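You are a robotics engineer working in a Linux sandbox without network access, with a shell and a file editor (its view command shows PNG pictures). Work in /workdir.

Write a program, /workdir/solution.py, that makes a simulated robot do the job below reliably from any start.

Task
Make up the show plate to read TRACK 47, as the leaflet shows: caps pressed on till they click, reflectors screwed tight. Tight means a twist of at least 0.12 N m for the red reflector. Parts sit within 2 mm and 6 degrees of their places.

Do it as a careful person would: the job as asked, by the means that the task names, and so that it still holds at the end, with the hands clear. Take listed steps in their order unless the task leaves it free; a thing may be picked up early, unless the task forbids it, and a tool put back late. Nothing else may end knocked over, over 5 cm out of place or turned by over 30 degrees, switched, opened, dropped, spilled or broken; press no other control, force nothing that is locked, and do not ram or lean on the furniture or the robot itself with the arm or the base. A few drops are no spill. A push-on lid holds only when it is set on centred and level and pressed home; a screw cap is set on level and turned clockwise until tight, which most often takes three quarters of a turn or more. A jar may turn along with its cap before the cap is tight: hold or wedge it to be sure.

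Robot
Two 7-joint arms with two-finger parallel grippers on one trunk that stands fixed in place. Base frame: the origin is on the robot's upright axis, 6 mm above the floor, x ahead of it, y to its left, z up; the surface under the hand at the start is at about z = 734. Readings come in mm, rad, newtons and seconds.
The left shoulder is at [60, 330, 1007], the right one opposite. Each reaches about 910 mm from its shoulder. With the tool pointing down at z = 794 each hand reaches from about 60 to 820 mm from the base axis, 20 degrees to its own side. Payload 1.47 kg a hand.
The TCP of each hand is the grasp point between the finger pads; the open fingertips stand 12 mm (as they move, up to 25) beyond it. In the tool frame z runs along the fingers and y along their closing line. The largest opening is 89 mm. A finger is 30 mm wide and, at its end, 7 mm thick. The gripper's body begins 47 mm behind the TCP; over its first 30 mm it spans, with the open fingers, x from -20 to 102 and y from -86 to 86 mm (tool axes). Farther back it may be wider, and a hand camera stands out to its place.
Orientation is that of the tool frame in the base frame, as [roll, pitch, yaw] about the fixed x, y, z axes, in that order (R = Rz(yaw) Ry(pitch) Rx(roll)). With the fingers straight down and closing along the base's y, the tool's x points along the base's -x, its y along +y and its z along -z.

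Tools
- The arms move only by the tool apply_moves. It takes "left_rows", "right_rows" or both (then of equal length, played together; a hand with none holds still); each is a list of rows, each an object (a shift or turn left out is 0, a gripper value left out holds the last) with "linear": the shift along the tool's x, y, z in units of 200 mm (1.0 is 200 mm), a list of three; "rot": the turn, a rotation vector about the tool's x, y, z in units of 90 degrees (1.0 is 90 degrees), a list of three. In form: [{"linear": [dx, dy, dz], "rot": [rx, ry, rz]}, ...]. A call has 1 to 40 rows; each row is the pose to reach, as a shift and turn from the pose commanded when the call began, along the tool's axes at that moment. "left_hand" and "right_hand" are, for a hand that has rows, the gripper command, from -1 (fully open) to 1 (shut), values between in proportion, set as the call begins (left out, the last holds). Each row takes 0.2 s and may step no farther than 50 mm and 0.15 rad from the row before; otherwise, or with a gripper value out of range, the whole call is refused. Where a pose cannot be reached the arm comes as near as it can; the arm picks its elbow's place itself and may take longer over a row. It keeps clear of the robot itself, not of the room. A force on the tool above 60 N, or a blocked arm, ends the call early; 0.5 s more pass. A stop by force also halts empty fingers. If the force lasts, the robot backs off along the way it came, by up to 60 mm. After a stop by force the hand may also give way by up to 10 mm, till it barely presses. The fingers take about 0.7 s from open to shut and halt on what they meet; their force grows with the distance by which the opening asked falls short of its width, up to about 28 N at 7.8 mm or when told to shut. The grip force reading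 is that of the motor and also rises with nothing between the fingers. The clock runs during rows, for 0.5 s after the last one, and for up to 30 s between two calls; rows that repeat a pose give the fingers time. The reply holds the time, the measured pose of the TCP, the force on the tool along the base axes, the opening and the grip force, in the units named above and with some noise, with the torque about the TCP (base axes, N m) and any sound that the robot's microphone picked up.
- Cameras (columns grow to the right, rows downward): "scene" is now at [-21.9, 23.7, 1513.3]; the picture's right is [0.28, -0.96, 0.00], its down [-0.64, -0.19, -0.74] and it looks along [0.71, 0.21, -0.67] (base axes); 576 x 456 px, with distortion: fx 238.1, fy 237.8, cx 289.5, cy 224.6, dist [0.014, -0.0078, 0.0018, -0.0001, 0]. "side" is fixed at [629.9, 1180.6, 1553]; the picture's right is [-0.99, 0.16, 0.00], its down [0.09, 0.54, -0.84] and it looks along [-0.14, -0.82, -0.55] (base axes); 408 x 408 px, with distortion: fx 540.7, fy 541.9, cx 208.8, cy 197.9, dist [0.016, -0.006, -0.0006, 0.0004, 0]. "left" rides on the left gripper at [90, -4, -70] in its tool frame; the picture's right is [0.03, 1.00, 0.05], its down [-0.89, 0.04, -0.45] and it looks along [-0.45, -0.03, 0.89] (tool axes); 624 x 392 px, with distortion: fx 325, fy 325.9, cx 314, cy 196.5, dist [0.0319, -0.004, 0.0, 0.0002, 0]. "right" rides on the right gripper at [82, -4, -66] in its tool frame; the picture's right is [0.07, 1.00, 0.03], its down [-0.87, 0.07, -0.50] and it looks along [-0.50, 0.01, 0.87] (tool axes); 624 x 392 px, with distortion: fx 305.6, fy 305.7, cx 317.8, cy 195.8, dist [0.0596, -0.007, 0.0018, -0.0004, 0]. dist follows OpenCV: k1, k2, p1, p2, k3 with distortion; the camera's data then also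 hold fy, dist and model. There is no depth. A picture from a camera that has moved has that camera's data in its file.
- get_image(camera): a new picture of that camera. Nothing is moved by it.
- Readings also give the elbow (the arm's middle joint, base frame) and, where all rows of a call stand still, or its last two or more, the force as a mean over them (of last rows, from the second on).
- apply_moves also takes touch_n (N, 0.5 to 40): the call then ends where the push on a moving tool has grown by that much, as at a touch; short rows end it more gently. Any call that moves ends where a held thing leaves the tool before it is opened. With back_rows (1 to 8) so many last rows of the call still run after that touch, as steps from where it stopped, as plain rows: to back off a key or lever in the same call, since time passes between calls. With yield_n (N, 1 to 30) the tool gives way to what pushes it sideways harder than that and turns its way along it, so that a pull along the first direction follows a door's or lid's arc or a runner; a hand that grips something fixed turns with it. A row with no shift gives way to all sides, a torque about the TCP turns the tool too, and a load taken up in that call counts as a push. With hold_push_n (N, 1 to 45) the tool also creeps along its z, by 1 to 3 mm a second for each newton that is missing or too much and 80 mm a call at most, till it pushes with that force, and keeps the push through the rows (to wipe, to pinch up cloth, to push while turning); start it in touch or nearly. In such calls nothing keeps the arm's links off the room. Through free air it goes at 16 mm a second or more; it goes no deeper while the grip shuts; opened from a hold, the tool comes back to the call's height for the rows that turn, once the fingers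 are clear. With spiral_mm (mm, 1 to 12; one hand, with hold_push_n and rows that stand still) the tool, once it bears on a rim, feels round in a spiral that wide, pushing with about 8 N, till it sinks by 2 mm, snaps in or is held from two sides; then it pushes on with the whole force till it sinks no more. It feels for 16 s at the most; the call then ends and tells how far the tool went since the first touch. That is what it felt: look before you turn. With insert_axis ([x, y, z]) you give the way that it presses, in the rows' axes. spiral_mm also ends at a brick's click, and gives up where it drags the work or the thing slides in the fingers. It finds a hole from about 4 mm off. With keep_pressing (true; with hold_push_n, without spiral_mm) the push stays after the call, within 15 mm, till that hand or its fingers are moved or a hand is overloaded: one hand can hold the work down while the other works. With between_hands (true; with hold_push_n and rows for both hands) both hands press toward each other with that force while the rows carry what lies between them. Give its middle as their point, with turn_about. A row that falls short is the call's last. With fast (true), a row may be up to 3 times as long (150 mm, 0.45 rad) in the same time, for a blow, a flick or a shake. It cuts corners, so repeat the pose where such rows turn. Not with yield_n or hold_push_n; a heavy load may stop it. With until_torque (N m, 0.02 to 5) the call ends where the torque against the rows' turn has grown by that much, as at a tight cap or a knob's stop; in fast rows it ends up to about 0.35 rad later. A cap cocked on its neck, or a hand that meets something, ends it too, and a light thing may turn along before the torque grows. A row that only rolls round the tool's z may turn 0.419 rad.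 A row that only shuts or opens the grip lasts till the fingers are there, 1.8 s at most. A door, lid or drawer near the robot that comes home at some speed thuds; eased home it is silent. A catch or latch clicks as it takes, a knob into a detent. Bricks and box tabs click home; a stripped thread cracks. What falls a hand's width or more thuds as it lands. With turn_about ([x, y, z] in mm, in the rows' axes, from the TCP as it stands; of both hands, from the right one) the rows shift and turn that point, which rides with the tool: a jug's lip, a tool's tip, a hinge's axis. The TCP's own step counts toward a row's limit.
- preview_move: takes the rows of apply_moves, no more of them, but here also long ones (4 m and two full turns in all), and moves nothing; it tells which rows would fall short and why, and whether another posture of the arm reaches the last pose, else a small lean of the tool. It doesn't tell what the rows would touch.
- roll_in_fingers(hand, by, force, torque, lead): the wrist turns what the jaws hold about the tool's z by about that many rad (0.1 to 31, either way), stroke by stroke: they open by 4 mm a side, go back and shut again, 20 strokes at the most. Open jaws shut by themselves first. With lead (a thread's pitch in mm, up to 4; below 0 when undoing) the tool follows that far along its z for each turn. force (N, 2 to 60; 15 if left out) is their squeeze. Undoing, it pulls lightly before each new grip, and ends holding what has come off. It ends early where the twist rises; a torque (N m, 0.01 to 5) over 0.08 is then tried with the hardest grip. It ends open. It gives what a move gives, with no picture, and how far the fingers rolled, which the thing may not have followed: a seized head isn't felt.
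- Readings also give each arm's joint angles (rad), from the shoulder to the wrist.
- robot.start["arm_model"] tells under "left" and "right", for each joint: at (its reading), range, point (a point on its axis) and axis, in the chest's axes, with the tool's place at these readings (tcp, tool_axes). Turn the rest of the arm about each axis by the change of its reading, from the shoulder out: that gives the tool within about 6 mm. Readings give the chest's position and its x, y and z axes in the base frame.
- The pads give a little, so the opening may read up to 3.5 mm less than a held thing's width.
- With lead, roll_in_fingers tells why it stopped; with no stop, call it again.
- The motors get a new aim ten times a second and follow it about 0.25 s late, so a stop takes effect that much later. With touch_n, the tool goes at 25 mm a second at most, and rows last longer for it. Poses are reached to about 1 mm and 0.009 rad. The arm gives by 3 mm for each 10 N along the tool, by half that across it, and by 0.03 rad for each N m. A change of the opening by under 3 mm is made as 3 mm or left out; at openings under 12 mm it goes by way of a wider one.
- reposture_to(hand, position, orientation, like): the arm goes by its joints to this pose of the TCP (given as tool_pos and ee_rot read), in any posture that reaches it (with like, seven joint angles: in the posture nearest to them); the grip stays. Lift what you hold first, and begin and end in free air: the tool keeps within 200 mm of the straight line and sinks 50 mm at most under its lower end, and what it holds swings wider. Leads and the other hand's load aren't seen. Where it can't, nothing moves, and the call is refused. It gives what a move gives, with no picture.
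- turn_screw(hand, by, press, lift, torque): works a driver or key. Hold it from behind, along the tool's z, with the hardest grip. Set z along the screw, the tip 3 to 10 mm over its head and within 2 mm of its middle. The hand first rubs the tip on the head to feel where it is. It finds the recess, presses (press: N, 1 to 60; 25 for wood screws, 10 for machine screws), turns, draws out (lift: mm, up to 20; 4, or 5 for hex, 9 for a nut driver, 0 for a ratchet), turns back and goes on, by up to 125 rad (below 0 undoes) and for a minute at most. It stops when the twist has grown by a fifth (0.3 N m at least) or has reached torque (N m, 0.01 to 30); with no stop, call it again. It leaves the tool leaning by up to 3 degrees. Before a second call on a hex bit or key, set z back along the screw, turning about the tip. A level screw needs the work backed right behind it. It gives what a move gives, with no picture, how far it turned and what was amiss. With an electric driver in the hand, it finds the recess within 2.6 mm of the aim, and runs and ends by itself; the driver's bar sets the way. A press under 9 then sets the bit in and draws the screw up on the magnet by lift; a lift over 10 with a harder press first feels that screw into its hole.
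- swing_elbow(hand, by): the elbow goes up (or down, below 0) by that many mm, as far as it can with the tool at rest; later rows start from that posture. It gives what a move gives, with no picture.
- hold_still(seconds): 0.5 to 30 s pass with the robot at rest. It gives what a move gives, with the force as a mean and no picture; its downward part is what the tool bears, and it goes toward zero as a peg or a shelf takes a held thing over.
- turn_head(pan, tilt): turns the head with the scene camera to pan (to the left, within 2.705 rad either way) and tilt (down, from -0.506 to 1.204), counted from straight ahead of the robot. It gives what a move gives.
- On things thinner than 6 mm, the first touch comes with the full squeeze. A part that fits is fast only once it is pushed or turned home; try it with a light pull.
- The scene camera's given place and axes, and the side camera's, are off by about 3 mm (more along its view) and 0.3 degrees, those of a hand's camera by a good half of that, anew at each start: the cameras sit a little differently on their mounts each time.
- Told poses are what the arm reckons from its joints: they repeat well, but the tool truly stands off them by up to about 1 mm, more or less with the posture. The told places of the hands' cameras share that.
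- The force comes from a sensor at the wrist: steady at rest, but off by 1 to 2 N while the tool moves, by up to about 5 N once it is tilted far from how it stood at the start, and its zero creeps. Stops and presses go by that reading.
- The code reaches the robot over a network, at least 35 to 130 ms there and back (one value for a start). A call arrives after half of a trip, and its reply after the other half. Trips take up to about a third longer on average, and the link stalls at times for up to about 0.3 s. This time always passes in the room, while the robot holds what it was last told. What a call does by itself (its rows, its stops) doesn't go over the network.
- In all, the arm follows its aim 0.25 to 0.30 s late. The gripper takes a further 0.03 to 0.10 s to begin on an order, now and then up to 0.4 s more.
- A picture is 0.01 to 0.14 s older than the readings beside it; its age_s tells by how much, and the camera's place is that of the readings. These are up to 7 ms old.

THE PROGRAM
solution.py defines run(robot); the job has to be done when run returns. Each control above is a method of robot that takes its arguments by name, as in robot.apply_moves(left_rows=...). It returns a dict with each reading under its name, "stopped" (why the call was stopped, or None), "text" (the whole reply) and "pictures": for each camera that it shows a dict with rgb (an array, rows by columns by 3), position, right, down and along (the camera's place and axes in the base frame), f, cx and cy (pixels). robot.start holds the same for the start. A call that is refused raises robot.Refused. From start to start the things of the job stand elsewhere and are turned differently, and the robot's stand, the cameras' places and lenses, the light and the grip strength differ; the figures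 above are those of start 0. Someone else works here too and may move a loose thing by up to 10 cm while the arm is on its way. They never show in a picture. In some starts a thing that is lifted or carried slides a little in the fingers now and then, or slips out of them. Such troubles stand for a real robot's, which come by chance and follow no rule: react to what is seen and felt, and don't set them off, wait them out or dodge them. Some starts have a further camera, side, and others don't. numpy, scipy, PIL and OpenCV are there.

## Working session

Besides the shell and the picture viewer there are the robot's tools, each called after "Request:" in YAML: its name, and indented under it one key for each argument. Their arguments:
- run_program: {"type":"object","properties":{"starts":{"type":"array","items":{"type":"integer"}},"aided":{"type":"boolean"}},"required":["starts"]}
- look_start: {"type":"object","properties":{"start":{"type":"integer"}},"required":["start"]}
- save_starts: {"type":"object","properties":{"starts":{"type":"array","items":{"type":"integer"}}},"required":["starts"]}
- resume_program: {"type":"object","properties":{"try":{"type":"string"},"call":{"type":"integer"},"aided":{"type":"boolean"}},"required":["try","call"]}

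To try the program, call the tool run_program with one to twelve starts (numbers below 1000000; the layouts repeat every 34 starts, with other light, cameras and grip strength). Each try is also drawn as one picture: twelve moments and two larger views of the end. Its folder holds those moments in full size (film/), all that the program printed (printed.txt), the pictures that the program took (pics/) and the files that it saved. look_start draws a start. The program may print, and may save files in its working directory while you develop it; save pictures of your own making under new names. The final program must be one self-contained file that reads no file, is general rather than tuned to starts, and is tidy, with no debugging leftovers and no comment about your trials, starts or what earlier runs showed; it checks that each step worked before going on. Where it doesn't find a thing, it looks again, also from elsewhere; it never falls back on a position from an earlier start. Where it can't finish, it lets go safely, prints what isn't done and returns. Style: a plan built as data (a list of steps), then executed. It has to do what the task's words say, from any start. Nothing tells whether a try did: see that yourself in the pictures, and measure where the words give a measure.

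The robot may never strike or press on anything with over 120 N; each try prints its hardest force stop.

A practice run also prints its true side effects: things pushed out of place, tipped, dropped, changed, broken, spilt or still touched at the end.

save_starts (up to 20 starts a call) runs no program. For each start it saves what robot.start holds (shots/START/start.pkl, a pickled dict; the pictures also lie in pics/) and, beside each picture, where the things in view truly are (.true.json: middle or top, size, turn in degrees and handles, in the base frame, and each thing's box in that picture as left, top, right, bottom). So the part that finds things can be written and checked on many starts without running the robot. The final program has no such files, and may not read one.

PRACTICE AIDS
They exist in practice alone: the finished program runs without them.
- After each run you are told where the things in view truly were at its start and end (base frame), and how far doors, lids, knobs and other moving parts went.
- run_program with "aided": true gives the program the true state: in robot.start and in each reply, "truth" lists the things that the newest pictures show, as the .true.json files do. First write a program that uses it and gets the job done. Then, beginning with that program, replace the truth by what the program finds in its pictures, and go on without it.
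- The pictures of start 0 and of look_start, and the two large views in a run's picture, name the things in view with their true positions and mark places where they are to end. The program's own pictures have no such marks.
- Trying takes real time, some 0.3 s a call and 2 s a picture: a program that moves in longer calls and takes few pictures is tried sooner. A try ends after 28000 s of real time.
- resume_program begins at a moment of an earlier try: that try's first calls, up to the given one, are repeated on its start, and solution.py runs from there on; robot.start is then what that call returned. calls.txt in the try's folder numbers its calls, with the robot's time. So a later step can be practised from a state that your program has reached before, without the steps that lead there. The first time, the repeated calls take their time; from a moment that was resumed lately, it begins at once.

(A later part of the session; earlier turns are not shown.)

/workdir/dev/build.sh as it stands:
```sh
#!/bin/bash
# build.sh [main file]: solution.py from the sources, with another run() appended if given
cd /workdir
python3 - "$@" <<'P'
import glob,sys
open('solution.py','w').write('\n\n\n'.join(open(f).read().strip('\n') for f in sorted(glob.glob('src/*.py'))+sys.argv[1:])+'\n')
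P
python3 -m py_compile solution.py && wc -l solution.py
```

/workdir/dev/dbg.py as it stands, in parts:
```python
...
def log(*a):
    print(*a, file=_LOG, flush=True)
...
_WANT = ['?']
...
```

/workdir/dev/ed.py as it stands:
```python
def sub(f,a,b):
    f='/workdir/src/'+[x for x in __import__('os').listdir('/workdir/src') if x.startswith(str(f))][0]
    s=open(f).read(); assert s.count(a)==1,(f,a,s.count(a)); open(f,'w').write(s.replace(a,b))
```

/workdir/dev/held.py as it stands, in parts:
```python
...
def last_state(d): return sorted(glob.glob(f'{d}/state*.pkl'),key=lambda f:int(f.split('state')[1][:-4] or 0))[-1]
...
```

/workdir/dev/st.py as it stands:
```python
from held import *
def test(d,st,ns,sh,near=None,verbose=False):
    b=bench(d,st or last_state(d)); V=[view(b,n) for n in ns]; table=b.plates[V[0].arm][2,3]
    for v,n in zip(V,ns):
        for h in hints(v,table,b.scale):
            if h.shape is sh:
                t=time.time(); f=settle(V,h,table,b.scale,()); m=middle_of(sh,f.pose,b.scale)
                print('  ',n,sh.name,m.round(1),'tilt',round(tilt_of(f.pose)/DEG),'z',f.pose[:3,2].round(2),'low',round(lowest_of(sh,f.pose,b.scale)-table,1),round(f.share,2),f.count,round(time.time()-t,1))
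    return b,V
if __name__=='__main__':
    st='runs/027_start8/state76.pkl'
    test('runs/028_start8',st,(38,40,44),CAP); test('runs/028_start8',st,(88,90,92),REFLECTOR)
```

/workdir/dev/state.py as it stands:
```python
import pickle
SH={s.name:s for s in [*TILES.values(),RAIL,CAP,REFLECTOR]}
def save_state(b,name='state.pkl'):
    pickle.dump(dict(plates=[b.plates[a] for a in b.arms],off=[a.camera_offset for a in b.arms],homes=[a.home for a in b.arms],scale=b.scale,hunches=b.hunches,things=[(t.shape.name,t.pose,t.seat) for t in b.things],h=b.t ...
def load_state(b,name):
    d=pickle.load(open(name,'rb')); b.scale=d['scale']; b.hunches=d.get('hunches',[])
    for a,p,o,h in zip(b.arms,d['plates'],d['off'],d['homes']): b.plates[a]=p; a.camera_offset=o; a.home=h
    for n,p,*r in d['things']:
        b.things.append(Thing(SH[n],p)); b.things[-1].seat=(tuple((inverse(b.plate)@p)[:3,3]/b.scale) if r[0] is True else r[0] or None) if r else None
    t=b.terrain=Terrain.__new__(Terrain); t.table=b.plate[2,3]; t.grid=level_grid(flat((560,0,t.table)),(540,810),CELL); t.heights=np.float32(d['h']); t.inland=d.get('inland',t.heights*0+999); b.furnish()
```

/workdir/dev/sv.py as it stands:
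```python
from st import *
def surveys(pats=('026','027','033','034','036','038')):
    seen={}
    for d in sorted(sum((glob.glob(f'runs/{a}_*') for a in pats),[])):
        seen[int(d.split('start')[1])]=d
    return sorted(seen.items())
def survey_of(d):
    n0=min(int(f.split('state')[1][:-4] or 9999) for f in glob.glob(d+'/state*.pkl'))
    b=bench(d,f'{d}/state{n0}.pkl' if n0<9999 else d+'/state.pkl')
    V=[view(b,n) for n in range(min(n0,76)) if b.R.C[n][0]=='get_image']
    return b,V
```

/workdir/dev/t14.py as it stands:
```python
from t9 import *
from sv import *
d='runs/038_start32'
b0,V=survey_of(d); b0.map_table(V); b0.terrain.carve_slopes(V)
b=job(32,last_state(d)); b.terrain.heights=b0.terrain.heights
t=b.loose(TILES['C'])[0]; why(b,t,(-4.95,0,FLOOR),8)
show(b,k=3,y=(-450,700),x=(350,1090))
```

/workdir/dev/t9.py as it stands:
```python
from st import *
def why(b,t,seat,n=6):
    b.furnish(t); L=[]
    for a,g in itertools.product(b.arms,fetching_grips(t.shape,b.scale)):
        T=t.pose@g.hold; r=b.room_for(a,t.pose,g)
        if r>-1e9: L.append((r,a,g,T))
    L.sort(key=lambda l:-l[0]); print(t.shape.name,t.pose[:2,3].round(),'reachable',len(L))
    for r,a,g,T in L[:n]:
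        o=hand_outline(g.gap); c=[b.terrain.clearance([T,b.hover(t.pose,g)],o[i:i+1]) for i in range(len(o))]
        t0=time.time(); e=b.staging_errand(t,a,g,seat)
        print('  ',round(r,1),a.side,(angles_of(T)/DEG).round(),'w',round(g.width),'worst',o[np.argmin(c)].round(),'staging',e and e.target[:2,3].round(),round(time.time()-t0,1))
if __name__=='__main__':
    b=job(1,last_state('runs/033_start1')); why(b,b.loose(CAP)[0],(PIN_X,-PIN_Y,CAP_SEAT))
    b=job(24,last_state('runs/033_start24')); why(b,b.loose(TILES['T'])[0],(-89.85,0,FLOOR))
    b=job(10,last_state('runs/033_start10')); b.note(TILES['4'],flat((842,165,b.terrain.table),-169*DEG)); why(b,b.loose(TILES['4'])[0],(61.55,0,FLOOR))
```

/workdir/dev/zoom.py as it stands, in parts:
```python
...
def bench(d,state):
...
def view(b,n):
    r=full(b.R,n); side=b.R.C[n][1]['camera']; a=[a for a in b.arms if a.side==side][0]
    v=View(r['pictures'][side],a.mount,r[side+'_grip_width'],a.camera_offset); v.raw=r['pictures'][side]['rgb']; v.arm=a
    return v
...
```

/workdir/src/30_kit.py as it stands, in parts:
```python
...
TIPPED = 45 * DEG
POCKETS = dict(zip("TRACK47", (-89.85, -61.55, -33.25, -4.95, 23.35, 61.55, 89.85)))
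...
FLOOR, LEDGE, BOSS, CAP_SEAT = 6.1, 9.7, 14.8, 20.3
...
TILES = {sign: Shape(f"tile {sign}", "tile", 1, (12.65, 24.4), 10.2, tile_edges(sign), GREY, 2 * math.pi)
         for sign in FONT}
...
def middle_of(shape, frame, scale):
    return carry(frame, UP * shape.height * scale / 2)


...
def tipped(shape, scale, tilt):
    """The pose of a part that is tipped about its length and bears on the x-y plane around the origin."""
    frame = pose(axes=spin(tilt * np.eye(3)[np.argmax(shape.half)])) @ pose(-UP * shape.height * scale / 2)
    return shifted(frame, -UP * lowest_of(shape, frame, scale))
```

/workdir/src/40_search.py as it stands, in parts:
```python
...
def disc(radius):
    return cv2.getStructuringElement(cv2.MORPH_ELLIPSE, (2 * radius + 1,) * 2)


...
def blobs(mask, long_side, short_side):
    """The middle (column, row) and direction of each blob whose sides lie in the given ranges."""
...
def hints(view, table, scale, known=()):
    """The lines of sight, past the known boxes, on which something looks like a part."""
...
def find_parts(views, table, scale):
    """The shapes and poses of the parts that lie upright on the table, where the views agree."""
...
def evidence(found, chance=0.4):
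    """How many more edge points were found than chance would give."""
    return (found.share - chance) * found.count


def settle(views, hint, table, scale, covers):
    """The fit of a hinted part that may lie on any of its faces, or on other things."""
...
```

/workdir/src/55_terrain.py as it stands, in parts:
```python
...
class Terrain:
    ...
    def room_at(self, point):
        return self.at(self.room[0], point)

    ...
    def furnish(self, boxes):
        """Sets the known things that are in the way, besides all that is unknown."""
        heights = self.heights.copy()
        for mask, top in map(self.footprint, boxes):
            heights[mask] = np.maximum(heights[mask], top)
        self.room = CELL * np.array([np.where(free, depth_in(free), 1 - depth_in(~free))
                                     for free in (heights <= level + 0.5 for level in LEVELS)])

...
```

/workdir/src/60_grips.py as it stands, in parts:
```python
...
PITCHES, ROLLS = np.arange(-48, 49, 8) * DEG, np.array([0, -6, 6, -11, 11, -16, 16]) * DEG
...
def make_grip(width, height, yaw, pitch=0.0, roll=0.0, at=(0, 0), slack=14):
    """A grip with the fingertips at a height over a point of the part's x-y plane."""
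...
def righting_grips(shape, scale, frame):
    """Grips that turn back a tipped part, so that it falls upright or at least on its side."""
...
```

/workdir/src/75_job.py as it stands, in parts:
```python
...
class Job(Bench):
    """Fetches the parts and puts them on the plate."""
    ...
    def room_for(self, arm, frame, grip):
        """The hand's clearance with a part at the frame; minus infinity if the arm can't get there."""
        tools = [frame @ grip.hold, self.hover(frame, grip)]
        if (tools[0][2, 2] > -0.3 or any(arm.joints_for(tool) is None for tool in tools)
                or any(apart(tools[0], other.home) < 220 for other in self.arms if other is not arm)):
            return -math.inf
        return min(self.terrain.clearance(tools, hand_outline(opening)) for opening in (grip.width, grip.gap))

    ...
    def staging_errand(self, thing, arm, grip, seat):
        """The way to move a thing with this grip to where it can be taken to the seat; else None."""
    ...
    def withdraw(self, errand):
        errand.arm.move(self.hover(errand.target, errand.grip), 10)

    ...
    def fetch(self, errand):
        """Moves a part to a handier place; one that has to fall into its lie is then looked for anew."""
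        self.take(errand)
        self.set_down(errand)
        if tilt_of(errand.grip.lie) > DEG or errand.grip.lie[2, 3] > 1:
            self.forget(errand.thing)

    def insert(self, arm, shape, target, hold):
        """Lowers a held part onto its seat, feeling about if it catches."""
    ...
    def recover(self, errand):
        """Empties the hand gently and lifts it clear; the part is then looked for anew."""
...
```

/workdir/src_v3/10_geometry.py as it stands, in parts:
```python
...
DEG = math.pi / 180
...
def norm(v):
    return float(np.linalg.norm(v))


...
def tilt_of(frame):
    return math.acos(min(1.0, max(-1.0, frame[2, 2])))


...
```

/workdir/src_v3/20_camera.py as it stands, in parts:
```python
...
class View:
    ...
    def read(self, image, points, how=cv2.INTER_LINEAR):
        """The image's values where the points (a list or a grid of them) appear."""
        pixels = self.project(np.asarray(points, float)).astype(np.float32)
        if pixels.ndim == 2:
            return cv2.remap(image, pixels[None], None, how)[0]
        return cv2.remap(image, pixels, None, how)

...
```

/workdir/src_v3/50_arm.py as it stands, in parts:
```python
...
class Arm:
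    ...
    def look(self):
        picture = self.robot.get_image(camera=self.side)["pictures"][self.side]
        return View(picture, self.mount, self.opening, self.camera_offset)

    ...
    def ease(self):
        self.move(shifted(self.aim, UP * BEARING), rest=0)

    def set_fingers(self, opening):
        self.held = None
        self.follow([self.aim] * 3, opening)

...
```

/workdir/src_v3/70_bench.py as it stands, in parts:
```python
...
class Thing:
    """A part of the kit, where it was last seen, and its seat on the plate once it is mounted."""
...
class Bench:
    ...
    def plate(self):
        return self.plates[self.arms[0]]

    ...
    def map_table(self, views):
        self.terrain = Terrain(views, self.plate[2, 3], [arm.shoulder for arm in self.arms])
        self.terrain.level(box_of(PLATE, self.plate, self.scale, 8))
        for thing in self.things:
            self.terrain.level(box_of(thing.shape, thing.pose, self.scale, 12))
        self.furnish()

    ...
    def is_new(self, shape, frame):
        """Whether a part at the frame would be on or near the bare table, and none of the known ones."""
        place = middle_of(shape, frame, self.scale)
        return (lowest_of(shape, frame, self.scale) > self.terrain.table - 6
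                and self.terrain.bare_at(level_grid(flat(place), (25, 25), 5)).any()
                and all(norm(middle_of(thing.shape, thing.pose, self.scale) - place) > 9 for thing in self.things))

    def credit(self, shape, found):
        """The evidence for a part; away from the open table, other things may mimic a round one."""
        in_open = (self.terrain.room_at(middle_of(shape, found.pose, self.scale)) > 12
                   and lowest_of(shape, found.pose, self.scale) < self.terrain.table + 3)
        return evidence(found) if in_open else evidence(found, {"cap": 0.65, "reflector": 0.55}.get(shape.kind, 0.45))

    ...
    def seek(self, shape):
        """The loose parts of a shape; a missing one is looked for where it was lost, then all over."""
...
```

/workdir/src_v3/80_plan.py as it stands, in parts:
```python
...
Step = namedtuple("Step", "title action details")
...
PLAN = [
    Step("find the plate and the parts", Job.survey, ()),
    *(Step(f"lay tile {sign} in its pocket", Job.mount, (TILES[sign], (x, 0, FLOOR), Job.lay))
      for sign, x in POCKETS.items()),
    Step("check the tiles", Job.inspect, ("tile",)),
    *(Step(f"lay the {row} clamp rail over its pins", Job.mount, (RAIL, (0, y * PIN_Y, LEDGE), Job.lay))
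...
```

View /workdir/dev/m1.png

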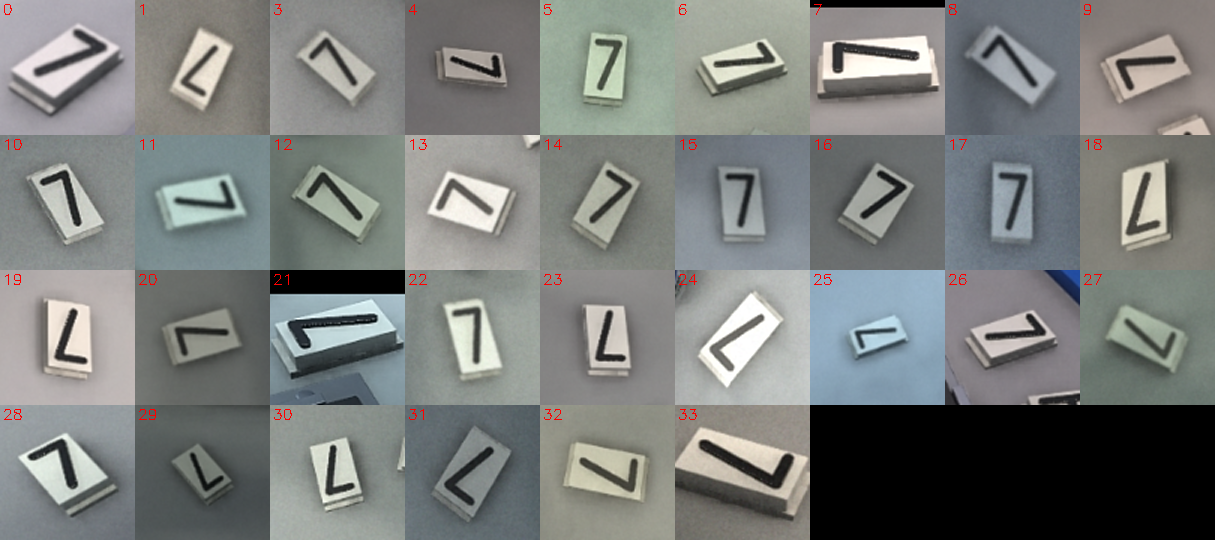

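```bash
cd /workdir && cat > /tmp/e.py <<'E'
import sys; sys.path.insert(0,'/workdir/dev')
from ed import sub
sub(40,'''def blobs(mask, long_side, short_side):''','''def blobs(mask, long_side, short_side, fill=0.0):''')
sub(40,'''        if (cv2.contourArea(outline, True) < 0 and long_side[0] < max(sides) + 1 < long_side[1]
                and short_side[0]''','''        if (-cv2.contourArea(outline, True) > fill * math.prod(sides)
                and long_side[0] < max(sides) + 1 < long_side[1] and short_side[0]''')
sub(40,'''    bright = cv2.morphologyEx(cv2.blur(shade, (3, 3)), cv2.MORPH_TOPHAT, np.ones((35, 35), np.uint8))
    for least in (0.3, 0.2, 0.45, 0.12):
        for at, yaw in blobs(bright > least, (40, 62), (5, 33)):
''','''    for least in (0.28, 0.2, 0.13, 0.06, 0, -0.1):
        for at, yaw in blobs(cv2.morphologyEx(shade, cv2.MORPH_OPEN, disc(2)) > least, (40, 62), (5, 33), 0.72):
''')
sub(70,'''        """The evidence for a part; away from the open table, other things may mimic a round one."""
''','''        """The evidence for a part; other things may mimic a blank one, or a round one off the open table."""
        if shape.kind == "tile" and tilt_of(found.pose) > TIPPED:
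            return 2 * evidence(found, 0.75)
''')
sub(40,'''                if abs(raised) + np.abs(propped.pose - guess)[2, :3] @ (*shape.half, shape.height / 2) > 2.6:
''','''                if (abs(raised) + np.abs(propped.pose - guess)[2, :3] @ (*shape.half, shape.height / 2) > 2.6
                        and (0 in hint.tilts or tilt_of(propped.pose) > TIPPED)):
''')
E
python /tmp/e.py; cat > dev/t19.py <<'E'
from st import *
D=sorted(sum((glob.glob(f'runs/{a}_*') for a in sys.argv[2:]),[]))[int(sys.argv[1])::2]
for d in D:
    b=bench(d,last_state(d)); L=open(d+'/log.txt').read().split('\n'); ns=None; sh=TILES['A']; N=H=0; b.things=[]
    for l in L:
        if '>look_about' in l: ns=[]
        m=re.match(r'   #(\d+) pic',l)
        if m and ns is not None: ns.append(int(m[1]))
        if l.startswith(' = found') and ns:
            V=[view(b,n) for n in ns]; table=b.plates[V[0].arm][2,3]; N+=1
            for v,n in zip(V,ns):
                for h in hints(v,table,b.scale):
                    if h.shape is sh and 0 not in h.tilts:
                        f=settle(V,h,table,b.scale,()); H+=1; mid=middle_of(sh,f.pose,b.scale)
                        if b.credit(sh,f)>12 and b.is_new(sh,f.pose):
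                            t=min((t for t in b.R.C[n][2]['truth'] if 'centre' in t),key=lambda t:norm(t['centre']-mid))
                            print(d[5:],n,mid.round(),round(tilt_of(f.pose)/DEG),round(f.share,2),f.count,round(b.credit(sh,f)),t['name'],round(norm(t['centre']-mid)),t['tilt'])
            ns=None
    print(d[5:],'looks',N,'hints',H,file=sys.stderr)
E
time (OMP_NUM_THREADS=1 python dev/t19.py 0 034 036 038 > /tmp/a0.txt 2>/tmp/b0.txt &  OMP_NUM_THREADS=1 python dev/t19.py 1 034 036 038 > /tmp/a1.txt 2>/tmp/b1.txt; wait); cat /tmp/a0.txt /tmp/a1.txt | head -50; cat /tmp/b0.txt /tmp/b1.txt | awk '{a+=$3;b+=$5} END{print a,b}'; grep -v looks /tmp/b?.txt | head
```

```text
036_start13 367 [823. 123. 745.] 148 0.83 78 13 black push cap 74 0
038_start30 209 [723. 192. 751.] 180 1.0 228 112 letter a tile 1 180
038_start30 211 [581. 272. 749.] 171 0.8 171 15 figure one tile 2 0
038_start30 213 [723. 192. 751.] 180 1.0 228 112 letter a tile 1 180
038_start30 217 [723. 192. 751.] 180 1.0 187 94 letter a tile 1 180
038_start30 219 [723. 192. 751.] 180 1.0 187 94 letter a tile 1 180
038_start30 221 [723. 192. 751.] 180 1.0 83 42 letter a tile 1 180
038_start30 227 [580. 272. 749.] 173 0.93 133 48 figure one tile 2 0
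038_start30 227 [723. 192. 751.] 180 1.0 258 129 letter a tile 1 180
038_start30 229 [723. 192. 751.] 180 1.0 258 129 letter a tile 1 180
038_start30 231 [723. 192. 751.] 180 1.0 258 129 letter a tile 1 180
038_start30 237 [723. 192. 751.] 180 1.0 96 48 letter a tile 1 180
038_start30 241 [723. 192. 751.] 180 1.0 192 96 letter a tile 1 180
038_start30 241 [609. 140. 757.] 174 0.91 116 38 letter t tile 1 0
038_start30 243 [723. 192. 751.] 180 1.0 192 96 letter a tile 1 180
038_start30 245 [723. 192. 751.] 180 1.0 71 36 letter a tile 1 180
038_start30 251 [609. 139. 756.] 164 0.85 121 25 letter t tile 2 0
038_start30 253 [723. 192. 751.] 180 1.0 77 38 letter a tile 1 180
038_start30 257 [723. 192. 751.] 180 1.0 58 29 letter a tile 1 180
038_start30 279 [594. 122. 771.] 168 0.92 75 26 letter r tile 23 0
038_start30 279 [629.  73. 777.] 59 0.85 78 15 show plate back 29 0
038_start30 287 [238. 508. 779.] 150 0.97 76 34 purple bolt pot 267 0
036_start14 116 [611.  81. 751.] 174 0.94 111 41 letter t tile 4 0
036_start14 224 [555. 278. 748.] 180 0.81 125 15 figure one tile 2 0
57 82
real	0m36.048s
user	0m52.082s
sys	0m0.821s
```

```bash
cd /workdir && cat > /tmp/e.py <<'E'
import sys; sys.path.insert(0,'/workdir/dev')
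from ed import sub
sub(70,'''        self.things = [Thing(shape, frame) for shape, frame in find_parts(views, self.plate[2, 3], self.scale)]
''','''        self.map_table(views)
        self.things = [Thing(shape, frame) for shape, frame in find_parts(views, self.plate[2, 3], self.scale)
                       if self.terrain.room_at(frame[:3, 3]) > -45]
''')
sub(60,'''    return [make_grip(width * scale, height, yaw + flip, pitch, roll, np.multiply(at, scale), slack)
            for width, height, yaw, at, slack in ways for flip in (0, math.pi) for pitch in PITCHES for roll in ROLLS
            if height + abs(roll) * (width + 7) < shape.height - 2.5]
''','''    return [make_grip(width * scale, height, yaw + flip, pitch, roll, np.multiply(at, scale), slack)
            for width, height, yaw, at, slack in ways for flip in (0, math.pi) for pitch in PITCHES for roll in ROLLS
            if height + abs(roll) * (width + 7) < shape.height - 2.5]
''')
sub(60,'''for y in (0, -12, 12)]
''','''for y in (0, -12, 12)]
        # Jaws that come askew turn the tile into line as they shut.
        ways += [(2 * shape.half[0], 1.2, (90 + skew) * DEG, (0, 0), 7 + 0.7 * abs(skew))
                 for skew in (-15, 15, -30, 30)]
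''')
sub(60,'''6 * abs(pitch) + 30 * abs(roll) + 0.02 * norm(at), np.eye(4))''','''6 * abs(pitch) + 30 * abs(roll) + 0.02 * norm(at) + max(0, slack - 12), np.eye(4))''')
E
python /tmp/e.py; cat dev/R; dev/R 038_start30 206 3 1; python dev/t14.py | head -5; grep -n "^20[4-8]" runs/038_start30/calls.txt | cut -c1-100
```

```text
#!/bin/bash
# R run state_call first_step [n_steps] [python]: build a resume program; prints the try's own call number
cat > /workdir/dev/main_x.py <<P
def _resume(job):
    load_state(job, '/workdir/runs/$1/state$2.pkl')
    $5
PLAN[:] = [Step('resume', _resume, ())] + PLAN[$3:$3 + ${4:-99}]
P
cd /workdir; dev/build.sh dev/state.py dev/dbg.py dev/main_x.py
1853 solution.py
tile C [875. 261.] reachable 71
   3.8 left [177. -40. -11.] w 25 worst [ 22. -68. -40.   7.] staging [505. 128.] 0.0
   -1.0 left [162. -32. -11.] w 25 worst [  0. -63. -40.   7.] staging [505. 128.] 0.0
   -2.8 left [147. -32. -11.] w 25 worst [-22. -58. -40.   7.] staging [505. 128.] 0.0
   -2.8 left [-33.  32.  11.] w 25 worst [ 22.  58. -40.   7.] staging [505. 128.] 0.0
204:204 373.4 s apply_moves
205:205 374.7 s apply_moves
206:206 375.9 s reposture_to
207:207 378.9 s apply_moves
208:208 379.0 s get_image
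```

Request:
resume_program:
  try: "038_start30"
  call: 206
  aided: true

```text
start 30: the program ran to its end; ended at 426 s after 33 calls; force stops 0; side effects: none; picture: runs/039_start30/film.png
truly, at the start (base frame, mm): letter t tile middle [626.0, 436.0, 751.0], turned 97.0 degrees; letter r tile middle [339.0, 321.0, 751.0], turned -89.0 degrees; letter a tile middle [759.0, 358.0, 751.0], turned 23.0 degrees; letter c tile middle [709.0, 316.0, 751.0], turned -168.0 degrees; letter k tile middle [418.0, 290.0, 751.0], turned -64.0 degrees; figure four tile middle [518.0, 193.0, 751.0], turned 113.0 degrees; figure seven tile middle [716.0, 407.0, 751.0], turned 138.0 degrees; clamp rail middle [691.0, 146.0, 751.0], turned 102.0 degrees; clamp rail middle [809.0, 23.0, 751.0], turned -93.0 degrees; black push cap middle [455.0, -192.0, 752.0], turned -33.0 degrees; black push cap middle [493.0, 151.0, 752.0], turned 130.0 degrees; black push cap middle [545.0, -134.0, 752.0], turned -2.0 degrees; red reflector middle [685.0, -200.0, 754.0], turned 31.0 degrees; red reflector middle [429.0, 67.0, 754.0], turned 57.0 degrees; figure one tile middle [580.0, 271.0, 751.0], turned -110.0 degrees; purple bolt pot middle [505.0, 506.0, 774.0], turned -158.0 degrees
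truly, at the end (base frame, mm): letter t tile middle [607.0, 140.0, 757.0], turned -85.0 degrees; letter r tile middle [609.0, 111.0, 759.0], turned -85.0 degrees; letter a tile middle [611.0, 86.0, 757.0], turned -85.0 degrees; letter c tile middle [709.0, 316.0, 751.0], turned -168.0 degrees; letter k tile middle [418.0, 290.0, 751.0], turned -64.0 degrees; figure four tile middle [518.0, 193.0, 751.0], turned 113.0 degrees; figure seven tile middle [716.0, 407.0, 751.0], turned 138.0 degrees; clamp rail middle [691.0, 146.0, 751.0], turned 102.0 degrees; clamp rail middle [809.0, 23.0, 751.0], turned -93.0 degrees; black push cap middle [742.0, -262.0, 752.0], turned 77.0 degrees; black push cap middle [493.0, 151.0, 752.0], turned 130.0 degrees; black push cap middle [545.0, -134.0, 752.0], turned -2.0 degrees; red reflector middle [685.0, -200.0, 754.0], turned 31.0 degrees; red reflector middle [429.0, 67.0, 754.0], turned 57.0 degrees; figure one tile middle [580.0, 271.0, 751.0], turned -110.0 degrees; letter p tile middle [612.0, 349.0, 751.0], turned -115.0 degrees
Done: the plate reads TRACK 47.
```

```bash
cd /workdir && W=200 dev/E 039_start30 | tail -20; dev/T 039_start30 "letter r" | tail -8; dev/T 038_start30 "letter r" | tail -4;  dev/T 038_start30 "letter a" | tail -4; tail -32 runs/039_start30/log.txt | cut -c1-190
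```

```text
== tile A (-33.25, 0, 6.1) call 2
 >look_about [669. 192. 789.]
 settle tile A [720.25 217.97 746.19] [0. 0. -11.7] low -0.2 share 0.96/449
 = found [('tile A', '[720.25 217.97 746.19] [0. 0. -11.7]')]
 = take tile A left final [720.25 217.97 746.19] [0. 0. -11.7] grip [180. -0. 0.] [3. 0. 28.] -> [612. 85.54 752.29] [0. -0. -85.2]
 sight9 tile 0.82 [0.3 0.18 0.] [0. 0. -0.1] at [720.6 218.1 746.4]
 gap[touch_table] tile -0.01
 sight1 tile 0.63 [-0.21 -0.33 -0.09] [0. 0. 0.2] at [720.3 217.8 746.3]
 gap[insert] tile 0.16
 fit[lies_right] tile A share 0.73/193 d [-0.24 -0.29 -0.32] [-0.3 -0.5 0.2] at [611.3 85.8 752.9] s0.9686 
#1 (610, 111, 759) 7; #31 (609, 111, 759) 7; 
#4 (339, 321, 751) 0; #126 (266, 262, 751) 0; #162 (523, 46, 751) 0; #181 (609, 113, 793) 0; #183 (610, 112, 773) 0; #190 (610, 112, 757) 0; 
#4 (759, 358, 751) 0; #209 (723, 191, 751) 180; 
   #15 400.8 apply l 2  [723.9, 217.6, 767.9] F[-1.7, 1.1, 3.3] Tz-0.01 w55.4 q3=249.0 
  gap[touch_table] tile -0.01
   #16 pic
     true letter a tile [720.0, 218.0, 751.0] yaw -12.0 tilt 0 in tool [-3.9  0.4 16.9]
  sight1 tile 0.63 [-0.21 -0.33 -0.09] [0.  0.  0.2] at [720.3 217.8 746.3]
   #17 402.0 apply l 2  [723.2, 217.6, 773.6] F[-0.5, 0.5, 0.2] Tz0.02 w55.1 q3=248.9 
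   #18 403.5 apply l 3 {'left_hand': 0.16} [723.3, 217.6, 773.9] F[-0.5, 0.7, 0.1] Tz0.02 w41.8 q3=248.9 
   #19 405.3 apply l 6  [723.0, 217.3, 816.4] F[-0.5, 0.5, 0.1] Tz0.01 w41.8 q3=251.9 
   #20 406.3 repos l 0  [723.0, 217.4, 816.3] F[-0.5, 0.5, 0.0] Tz0.01 w41.8 q3=251.9 
   #21 409.8 apply l 14  [611.7, 82.4, 816.1] F[-0.3, 0.6, 0.3] Tz0.01 w41.8 q3=237.9 
   #22 pic
     true letter a tile [611.0, 86.0, 793.0] yaw -85.0 tilt 0 in tool [-3.6  0.4 23.1]
  fit[held_pose] tile A share 0.51/168 d [-0.09  0.48  0.04] [0.  0.  0.1] at [612.   85.5 788.2] s0.9686 
  fit[plate_in] plate share 0.77/214 d [0.17 0.25 0.27] [ 0.   0.  -0.1] at [614.9  53.3 746.7] s0.9686 
   #23 411.6 apply l 5 {'touch_n': 3} [612.1, 82.4, 797.4] F[-0.4, 0.5, 0.0] Tz0.01 w41.8 q3=235.2 
   #24 pic
     true letter a tile [612.0, 86.0, 774.0] yaw -85.0 tilt 0 in tool [-3.6 -0.2 23.4]
  fit[held_pose] tile A share 0.58/168 d [-0.03  0.02 -0.02] [0.  0.  0.1] at [612.1  85.6 769.6] s0.9686 
  fit[plate_in] plate share 0.59/121 d [ 0.09 -0.1   0.59] [ 0.  0. -0.] at [614.6  53.3 747. ] s0.9686 
   #25 413.0 apply l 3 {'touch_n': 3} [612.2, 82.3, 792.2] F[-0.7, 0.5, -0.1] Tz0.01 w41.8 q3=235.0 
   #26 416.6 apply l 16 {'touch_n': 2.5} [611.7, 81.7, 780.6] F[-0.3, 0.3, 0.5] Tz0.0 w41.8 q3=233.2 row 15: touch
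   #27 417.7 apply l 2  [612.1, 81.5, 780.6] F[-0.8, 0.6, 3.3] Tz0.0 w41.8 q3=233.2 
  gap[insert] tile 0.16
   #28 418.6 apply l 1  [611.2, 82.1, 780.6] F[0.2, 0.1, 0.4] Tz-0.01 w41.8 q3=232.9 
   #29 420.0 apply l 3 {'left_hand': -0.04} [611.2, 82.0, 780.6] F[-0.3, 0.3, 0.0] Tz0.01 w46.1 q3=232.9 
   #30 421.7 apply l 5  [611.4, 82.7, 815.9] F[-0.3, 0.8, -0.1] Tz0.01 w45.7 q3=239.0 
   #31 pic
     true letter a tile [611.0, 86.0, 757.0] yaw -85.0 tilt 0 in tool [-3.3  0.1 58.9]
  fit[plate_in] plate share 0.70/193 d [-0.21 -0.24  0.33] [0.  0.  0.1] at [614.4  53.6 746.7] s0.9686 
  fit[lies_right] tile A share 0.73/193 d [-0.24 -0.29 -0.32] [-0.3 -0.5  0.2] at [611.3  85.8 752.9] s0.9686 
   #32 422.8 repos l 0  [611.4, 82.7, 815.7] F[-0.4, 0.8, -0.1] Tz0.0 w45.7 q3=239.0 
   #33 426.4 apply l 15  [499.8, 300.1, 1010.1] F[-0.5, 0.5, 0.1] Tz0.01 w46.1 q3=334.0 
```

```bash
cd /workdir; cat dev/tip.py dev/main_tip.py | head -70
```

```text
# dev main: lay parts on their sides by hand and photograph them
def tip_over(job, thing, turn, seat, tilt=0.0):
    """Uses the righting grips in reverse."""
    sh, sc = thing.shape, job.scale
    job.furnish(thing); opts = []
    for g in righting_grips(sh, sc, tilt):
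        lie = tipped(sh, sc, tilt + turn * DEG); drop = max(0, 0.7 - sole(lie @ g.hold, g.width))
        g = g._replace(lie=shifted(lie, UP * drop), cost=drop + 0.01 * g.cost)
        for yaw in ([0] if tilt else np.arange(8) * 45 * DEG):
            P = thing.pose @ flat((0, 0, 0), yaw)
            for arm in job.arms:
                r = job.room_for(arm, P, g)
                if r is not None and r > 4: opts.append((g.cost, arm, g, P))
    seen = set()
    for c, arm, g, P in sorted(opts, key=lambda o: o[0]):
        k = (arm.side, g.hold.round(2).tobytes())
        if k in seen: continue
        seen.add(k)
        e = job.staging_errand(thing, arm, g, seat)
        if e:
            thing.pose = P; log('tip', sh.name, 'drop', c, np.round(angles_of(P @ g.hold) / DEG), np.round(angles_of(e.target @ g.hold) / DEG))
            return e
def blind(job, e):
    thing, arm, grip = e[:3]
    job.give_way_to(arm); job.furnish(thing)
    job.travel(arm, job.hover(thing.pose, grip), grip.gap)
    table = job.touch_table(arm, thing.pose @ grip.hold)
    thing.pose = shifted(thing.pose, UP * (table - lowest_of(thing.shape, thing.pose, job.scale)))
    arm.move(thing.pose @ grip.hold); arm.grasp(grip.width); arm.move(job.hover(thing.pose, grip), 10)
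def truly(job, arm, thing):
    rep = job.robot.calls[-1][2]; m = middle_of(thing.shape, thing.pose, job.scale)
    t = min((t for t in rep['truth'] if thing.shape.kind in t['name'] and 'centre' in t), key=lambda t: norm(t['centre'] - m))
    print(thing.shape.name, 'aimed', m.round(1), t['centre'], t['yaw'], t['tilt'], len(job.robot.calls) - 1)
    return t
def _run(robot):
    job = Job(robot); load_state(job, '/workdir/runs/027_start8/state76.pkl')
    for sh, seat, turn in ((CAP, (PIN_X, -PIN_Y, CAP_SEAT), 60), (REFLECTOR, (STUD_X, 0, BOSS), 80)):
        _WANT[0] = sh.kind
        for k, thing in enumerate(job.loose(sh)[:2]):
          try:
            e = tip_over(job, thing, turn, seat); job.take(e); job.set_down(e)
            arm, V = job.views_of(e.target[:3, 3], 110, (1.55, 0, -1.55)); t = truly(job, arm, thing)
            if k == 0 and abs(t['tilt'] - 90) < 10:
                x = e.target[:3, 0]
                thing.pose = flat((*t['centre'][:2], job.terrain.table), math.atan2(x[1], x[0])) @ tipped(sh, job.scale, 90 * DEG)
                e = tip_over(job, thing, 70 if sh is CAP else 60, seat, 90 * DEG); blind(job, e); job.set_down(e)
                arm, V = job.views_of(e.target[:3, 3], 110, (1.55, 0, -1.55)); t = truly(job, arm, thing)
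          except Trouble as tr:
            print(tr); job.recover(e)
```

```bash
cd /workdir && cat > dev/main_flip.py <<'E'
# dev main: lay tiles on their side or face down by hand, then mount them with the ordinary code
def _tip(job, sign, rest, way):
    sh = TILES[sign]; thing = job.seek(sh)[0]; seat = (POCKETS[sign], 0, FLOOR); job.furnish(thing)
    frame = thing.pose if tilt_of(thing.pose) > TIPPED else tipped(sh, job.scale, way * 1e-3)
    opts = [(g.cost, a, g) for g in righting_grips(sh, job.scale, frame) for a in job.arms
            if abs(tilt_of(g.lie) / DEG - rest) < 1 and job.room_for(a, thing.pose, g) > 4]
    e = next(filter(None, (job.staging_errand(thing, a, g, seat) for _, a, g in sorted(opts, key=lambda o: o[0]))))
    try: job.fetch(e)
    except Trouble as t: print('tip', t); job.recover(e)
def _resume(job):
    load_state(job, _STATE); _WANT[0] = 'tile'
PLAN[:] = [Step('resume', _resume, ()), Step('tip', _tip, ('T', 90, 1)), Step('tip', _tip, ('T', 180, 1)), PLAN[1],
           Step('tip', _tip, ('R', 90, -1)), PLAN[2]]
E
echo "_STATE='/workdir/runs/027_start8/state76.pkl'" > /tmp/s.py; dev/build.sh dev/state.py dev/dbg.py /tmp/s.py dev/main_flip.py; cat src/80_plan.py
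```

```text
1865 solution.py
# ---------------------------------------------------------------- the plan

Step = namedtuple("Step", "title action details")

SIDES, ROWS = {"left": -1, "right": 1}, {"top": 1, "bottom": -1}
PLAN = [
    Step("find the plate and the parts", Job.survey, ()),
    *(Step(f"lay tile {sign} in its pocket", Job.mount, (TILES[sign], (x, 0, FLOOR), Job.lay))
      for sign, x in POCKETS.items()),
    Step("check the tiles", Job.inspect, ("tile",)),
    *(Step(f"lay the {row} clamp rail over its pins", Job.mount, (RAIL, (0, y * PIN_Y, LEDGE), Job.lay))
      for row, y in ROWS.items()),
    Step("check the rails", Job.inspect, ("rail",)),
    *(Step(f"press the {row} {side} cap on", Job.mount, (CAP, (x * PIN_X, y * PIN_Y, CAP_SEAT), Job.press_on))
      for side, x in SIDES.items() for row, y in ROWS.items()),
    *(Step(f"screw the {side} reflector tight", Job.mount, (REFLECTOR, (x * STUD_X, 0, BOSS), Job.screw_on))
      for side, x in SIDES.items()),
]


def run(robot):
    job, steps = Job(robot), list(PLAN)
    try:
        while steps:
            steps[0].action(job, *steps[0].details)
            del steps[0]
        print("Done: the plate reads TRACK 47.")
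    except (Trouble, robot.Refused) as trouble:
        print(f"Stopped, since {trouble}. Not done: {'; '.join(step.title for step in steps)}.")
    for arm in job.arms:
        with contextlib.suppress(Trouble, robot.Refused):
            job.park(arm)
```

Request:
resume_program:
  try: "027_start8"
  call: 76
  aided: true

```text
start 8: the program crashed; ended at 164 s after 17 calls; force stops 0; side effects: none; picture: runs/040_start8/film.png
truly, at the start (base frame, mm): letter t tile middle [569.0, 216.0, 753.0], turned -123.0 degrees; letter r tile middle [481.0, 84.0, 753.0], turned 103.0 degrees; letter a tile middle [706.0, 294.0, 753.0], turned 84.0 degrees; letter c tile middle [668.0, 377.0, 753.0], turned 31.0 degrees; letter k tile middle [424.0, 327.0, 753.0], turned -83.0 degrees; figure four tile middle [544.0, 424.0, 753.0], turned -54.0 degrees; figure seven tile middle [812.0, 302.0, 753.0], turned 45.0 degrees; clamp rail middle [661.0, -78.0, 753.0], turned -95.0 degrees; clamp rail middle [716.0, -2.0, 753.0], turned -103.0 degrees; black push cap middle [480.0, -72.0, 754.0], turned 107.0 degrees; black push cap middle [447.0, -20.0, 754.0], turned -146.0 degrees; black push cap middle [656.0, -306.0, 754.0], turned 27.0 degrees; black push cap middle [465.0, -251.0, 754.0], turned -133.0 degrees; red reflector middle [527.0, -189.0, 756.0], turned -95.0 degrees; red reflector middle [565.0, -336.0, 756.0], turned 48.0 degrees; figure one tile middle [523.0, 319.0, 753.0], turned -147.0 degrees
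truly, at the end (base frame, mm): letter t tile middle [504.0, 201.0, 753.0], turned -119.0 degrees; letter r tile middle [481.0, 84.0, 753.0], turned 103.0 degrees; letter a tile middle [706.0, 294.0, 753.0], turned 84.0 degrees; letter c tile middle [668.0, 377.0, 753.0], turned 31.0 degrees; letter k tile middle [424.0, 327.0, 753.0], turned -83.0 degrees; figure four tile middle [544.0, 424.0, 753.0], turned -54.0 degrees; figure seven tile middle [812.0, 302.0, 753.0], turned 45.0 degrees; clamp rail middle [661.0, -78.0, 753.0], turned -95.0 degrees; clamp rail middle [716.0, -2.0, 753.0], turned -103.0 degrees; black push cap middle [480.0, -72.0, 754.0], turned 107.0 degrees; black push cap middle [447.0, -20.0, 754.0], turned -146.0 degrees; black push cap middle [656.0, -306.0, 754.0], turned 27.0 degrees; black push cap middle [465.0, -251.0, 754.0], turned -133.0 degrees; red reflector middle [527.0, -189.0, 756.0], turned -95.0 degrees; red reflector middle [565.0, -336.0, 756.0], turned 48.0 degrees; letter p tile middle [603.0, 306.0, 753.0], turned -71.0 degrees
tip the tile T has moved
Traceback (most recent call last):
  File "solution.py", line 1843, in run
    _run(rec)
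    ~~~~^^^^^
  File "solution.py", line 1722, in run
    steps[0].action(job, *steps[0].details)
    ~~~~~~~~~~~~~~~^^^^^^^^^^^^^^^^^^^^^^^^
  File "solution.py", line 1859, in _tip
    e = next(filter(None, (job.staging_errand(thing, a, g, seat) for _, a, g in sorted(opts, key=lambda o: o[0]))))
StopIteration
```

```bash
cd /workdir && sed -i "s/except Trouble as t: print('tip', t); job.recover(e)/except Trouble as t: print('tip', t); job.recover(e); _tip(job, sign, rest, way)/" dev/main_flip.py && dev/build.sh dev/state.py dev/dbg.py /tmp/s.py dev/main_flip.py
```

```text
1865 solution.py
```

Request:
resume_program:
  try: "027_start8"
  call: 76
  aided: true

```text
start 8: the program crashed; ended at 218 s after 48 calls; force stops 0; side effects: none; picture: runs/041_start8/film.png
truly, at the start (base frame, mm): letter t tile middle [569.0, 216.0, 753.0], turned -123.0 degrees; letter r tile middle [481.0, 84.0, 753.0], turned 103.0 degrees; letter a tile middle [706.0, 294.0, 753.0], turned 84.0 degrees; letter c tile middle [668.0, 377.0, 753.0], turned 31.0 degrees; letter k tile middle [424.0, 327.0, 753.0], turned -83.0 degrees; figure four tile middle [544.0, 424.0, 753.0], turned -54.0 degrees; figure seven tile middle [812.0, 302.0, 753.0], turned 45.0 degrees; clamp rail middle [661.0, -78.0, 753.0], turned -95.0 degrees; clamp rail middle [716.0, -2.0, 753.0], turned -103.0 degrees; black push cap middle [480.0, -72.0, 754.0], turned 107.0 degrees; black push cap middle [447.0, -20.0, 754.0], turned -146.0 degrees; black push cap middle [656.0, -306.0, 754.0], turned 27.0 degrees; black push cap middle [465.0, -251.0, 754.0], turned -133.0 degrees; red reflector middle [527.0, -189.0, 756.0], turned -95.0 degrees; red reflector middle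 [565.0, -336.0, 756.0], turned 48.0 degrees; figure one tile middle [523.0, 319.0, 753.0], turned -147.0 degrees
truly, at the end (base frame, mm): letter t tile middle [457.0, 178.0, 753.0], turned -94.0 degrees; letter r tile middle [481.0, 84.0, 753.0], turned 103.0 degrees; letter a tile middle [706.0, 294.0, 753.0], turned 84.0 degrees; letter c tile middle [668.0, 377.0, 753.0], turned 31.0 degrees; letter k tile middle [424.0, 327.0, 753.0], turned -83.0 degrees; figure four tile middle [544.0, 424.0, 753.0], turned -54.0 degrees; figure seven tile middle [812.0, 302.0, 753.0], turned 45.0 degrees; clamp rail middle [661.0, -78.0, 753.0], turned -95.0 degrees; clamp rail middle [716.0, -2.0, 753.0], turned -103.0 degrees; black push cap middle [480.0, -72.0, 754.0], turned 107.0 degrees; black push cap middle [447.0, -20.0, 754.0], turned -146.0 degrees; black push cap middle [656.0, -306.0, 754.0], turned 27.0 degrees; black push cap middle [465.0, -251.0, 754.0], turned -133.0 degrees; red reflector middle [527.0, -189.0, 756.0], turned -95.0 degrees; red reflector middle [565.0, -336.0, 756.0], turned 48.0 degrees; show plate back middle [577.0, 8.0, 763.0], turned -91.0 degrees
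tip the tile T has moved
Traceback (most recent call last):
  File "solution.py", line 1843, in run
    _run(rec)
    ~~~~^^^^^
  File "solution.py", line 1722, in run
    steps[0].action(job, *steps[0].details)
    ~~~~~~~~~~~~~~~^^^^^^^^^^^^^^^^^^^^^^^^
  File "solution.py", line 1859, in _tip
    e = next(filter(None, (job.staging_errand(thing, a, g, seat) for _, a, g in sorted(opts, key=lambda o: o[0]))))
StopIteration
```

```bash
cd /workdir && W=190 dev/E 041_start8 | tail -60; dev/T 041_start8 "letter t"; dev/T 041_start8 "letter r"
```

```text
 = take tile T left STAGE [569.36 215.25 748.42] [0. 0. -122.4] grip [0. 32. 0.] [-1. 0. 28.] -> [457.86 159.66 773.34] [131.7 89.9 40.9]
 sight9 tile 0.90 [-1.73 -0.51 -0.07] [0. 0. -0.4] at [569.9 217. 748.3]
 gap[take] tile -0.13
 sight1 tile 0.07 [0. 0. 0.] [0. 0. 0.] at [569.9 217. 748.3]
!! TROUBLE the tile T has moved
 >look_about [570. 217. 748.]
 settle tile T [503.96 200.78 747.58] [0. 0. -118.8] low -0.8 share 0.97/501
 = found [('tile T', '[503.96 200.78 747.58] [0. 0. -118.8]')]
 = take tile T left STAGE [503.96 200.78 747.58] [0. 0. -118.8] grip [0. 32. 0.] [-1. 0. 28.] -> [457.86 159.66 773.34] [131.7 89.9 40.9]
 sight9 tile 0.87 [-2.02 -0.49 -0.06] [0. 0. -0.1] at [504.5 202.8 748.4]
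 gap[take] tile -0.35
 sight1 tile 0.65 [0.05 0.08 -0.07] [0. 0. 0.2] at [504.5 202.7 748.3]
 gap[set_down] tile -0.85
 >look_about [458. 160. 773.]
 settle tile T [456.95 178.37 747.53] [0. 0. -93.9] low -0.9 share 0.97/501
 = found [('tile T', '[456.95 178.37 747.53] [0. 0. -93.9]')]
Traceback (most recent call last):
 File "solution.py", line 1843, in run
 _run(rec)
 ~~~~^^^^^
 File "solution.py", line 1722, in run
 steps[0].action(job, *steps[0].details)
 ~~~~~~~~~~~~~~~^^^^^^^^^^^^^^^^^^^^^^^^
 File "solution.py", line 1859, in _tip
 e = next(filter(None, (job.staging_errand(thing, a, g, seat) for _, a, g in sorted(opts, key=lambda o: o[0]))))
StopIteration

#1 (569, 216, 753) 0; #9 (504, 201, 753) 0; #44 (457, 178, 753) 0; 
#1 (481, 84, 753) 0; 
```

```bash
cd /workdir && grep -n "sight1 tile 0.65" -A26 runs/041_start8/log.txt | cut -c1-170; ls runs/041_start8/film
```

```text
40:  sight1 tile 0.65 [ 0.05  0.08 -0.07] [0.  0.  0.2] at [504.5 202.7 748.3]
41-   #24 175.0 apply l 2  [504.5, 203.3, 776.5] F[0.0, -0.1, -0.2] Tz-0.01 w58.8 q3=259.0 
42-   #25 176.6 apply l 3 {'left_hand': 0.03} [504.5, 203.3, 776.6] F[0.1, 0.0, 0.2] Tz-0.02 w47.3 q3=259.0 
43-   #26 178.4 apply l 6  [517.1, 226.6, 818.9] F[-0.1, 0.1, -0.4] Tz-0.01 w47.3 q3=273.1 
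44-   #27 180.7 apply l 7  [493.5, 177.4, 807.8] F[-0.3, -0.5, -0.7] Tz-0.01 w47.3 q3=240.1 
45-   #28 181.9 repos l 0  [493.7, 177.2, 808.0] F[0.1, 0.3, -0.3] Tz0.0 w47.3 q3=267.8 
46-   #29 184.6 apply l 10  [456.5, 103.3, 790.3] F[0.1, 0.1, -0.4] Tz0.01 w47.3 q3=109.0 
47-   #30 186.4 apply l 6 {'touch_n': 2.5} [457.3, 131.7, 779.7] F[-0.3, -0.1, -0.1] Tz-0.04 w47.3 q3=114.9 
48-   #31 188.7 apply l 11 {'touch_n': 2.5} [457.5, 130.6, 773.1] F[-0.2, 0.4, 0.7] Tz-0.03 w47.3 q3=113.1 row 9: touch
49-   #32 189.7 apply l 2  [457.5, 130.5, 773.0] F[-1.5, 0.5, 5.4] Tz-0.03 w47.3 q3=112.1 
50-  gap[set_down] tile -0.85
51-   #33 190.5 apply l 1  [457.5, 130.6, 773.1] F[0.0, 0.2, 0.7] Tz-0.01 w47.3 q3=113.1 
52-   #34 192.3 apply l 3 {'left_hand': -0.33} [457.5, 130.5, 773.1] F[0.0, 0.0, 0.1] Tz0.0 w58.8 q3=113.1 
53-   #35 193.9 apply l 5  [456.7, 103.6, 790.3] F[0.2, 0.1, -0.3] Tz0.02 w58.8 q3=109.0 
54-  >look_about [458. 160. 773.]
55-   #36 195.7 repos l 0  [457.5, 103.8, 790.9] F[0.1, -0.6, -0.2] Tz0.0 w58.8 q3=177.8 
56-   #37 199.9 apply l 18  [460.7, 134.3, 951.9] F[-0.3, 0.2, -0.2] Tz-0.03 w58.8 q3=335.0 
57-   #38 200.8 repos l 0  [460.9, 134.5, 951.8] F[-0.1, 0.3, 0.0] Tz-0.03 w58.8 q3=323.0 
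58-   #39 202.1 apply l 3  [461.7, 141.1, 961.3] F[0.0, -0.1, -0.2] Tz0.0 w58.8 q3=348.9 
59-   #40 203.2 repos l 0  [462.2, 141.8, 961.7] F[-0.3, 0.4, -0.1] Tz-0.04 w58.8 q3=327.1 
60-   #41 204.4 apply l 3  [463.4, 148.6, 970.6] F[-0.3, -0.2, -0.1] Tz0.02 w58.8 q3=352.8 
61-   #42 205.5 repos l 0  [463.3, 148.6, 971.0] F[0.0, 0.2, 0.1] Tz-0.02 w58.8 q3=324.1 
62-   #43 210.1 apply l 20  [467.4, 183.8, 898.3] F[0.1, 0.3, 0.1] Tz0.0 w59.2 q3=315.1 
63-   #44 pic
64-     true letter t tile [457.0, 178.0, 753.0] yaw -94.0 tilt 0 in tool [  9.3   7.2 145.3]
65-   #45 214.2 apply l 17  [433.3, 170.1, 897.9] F[0.0, 0.0, -0.2] Tz-0.01 w58.8 q3=319.0 
66-   #46 pic
00_131s.png
01_140s.png
02_149s.png
03_149s.png
04_160s.png
05_168s.png
06_178s.png
07_189s.png
08_200s.png
09_200s.png
10_214s.png
11_218s.png
```

```bash
cd /workdir && cat > /tmp/x.py <<'E'
def _let_go(self, errand, opening):
    errand.arm.look(); errand.arm.ease(); errand.arm.look()
    errand.arm.set_fingers(opening); errand.arm.look()
    self.withdraw(errand); errand.arm.look()
    errand.thing.pose = errand.target
Job.let_go = _let_go
PLAN[:] = [PLAN[0], Step('tip', _tip, ('T', 90, 1)), Step('tip', _tip, ('R', 90, -1)), Step('tip', _tip, ('A', 100, 1))]
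E
dev/build.sh dev/state.py dev/dbg.py /tmp/s.py dev/main_flip.py /tmp/x.py
```

```text
1874 solution.py
```

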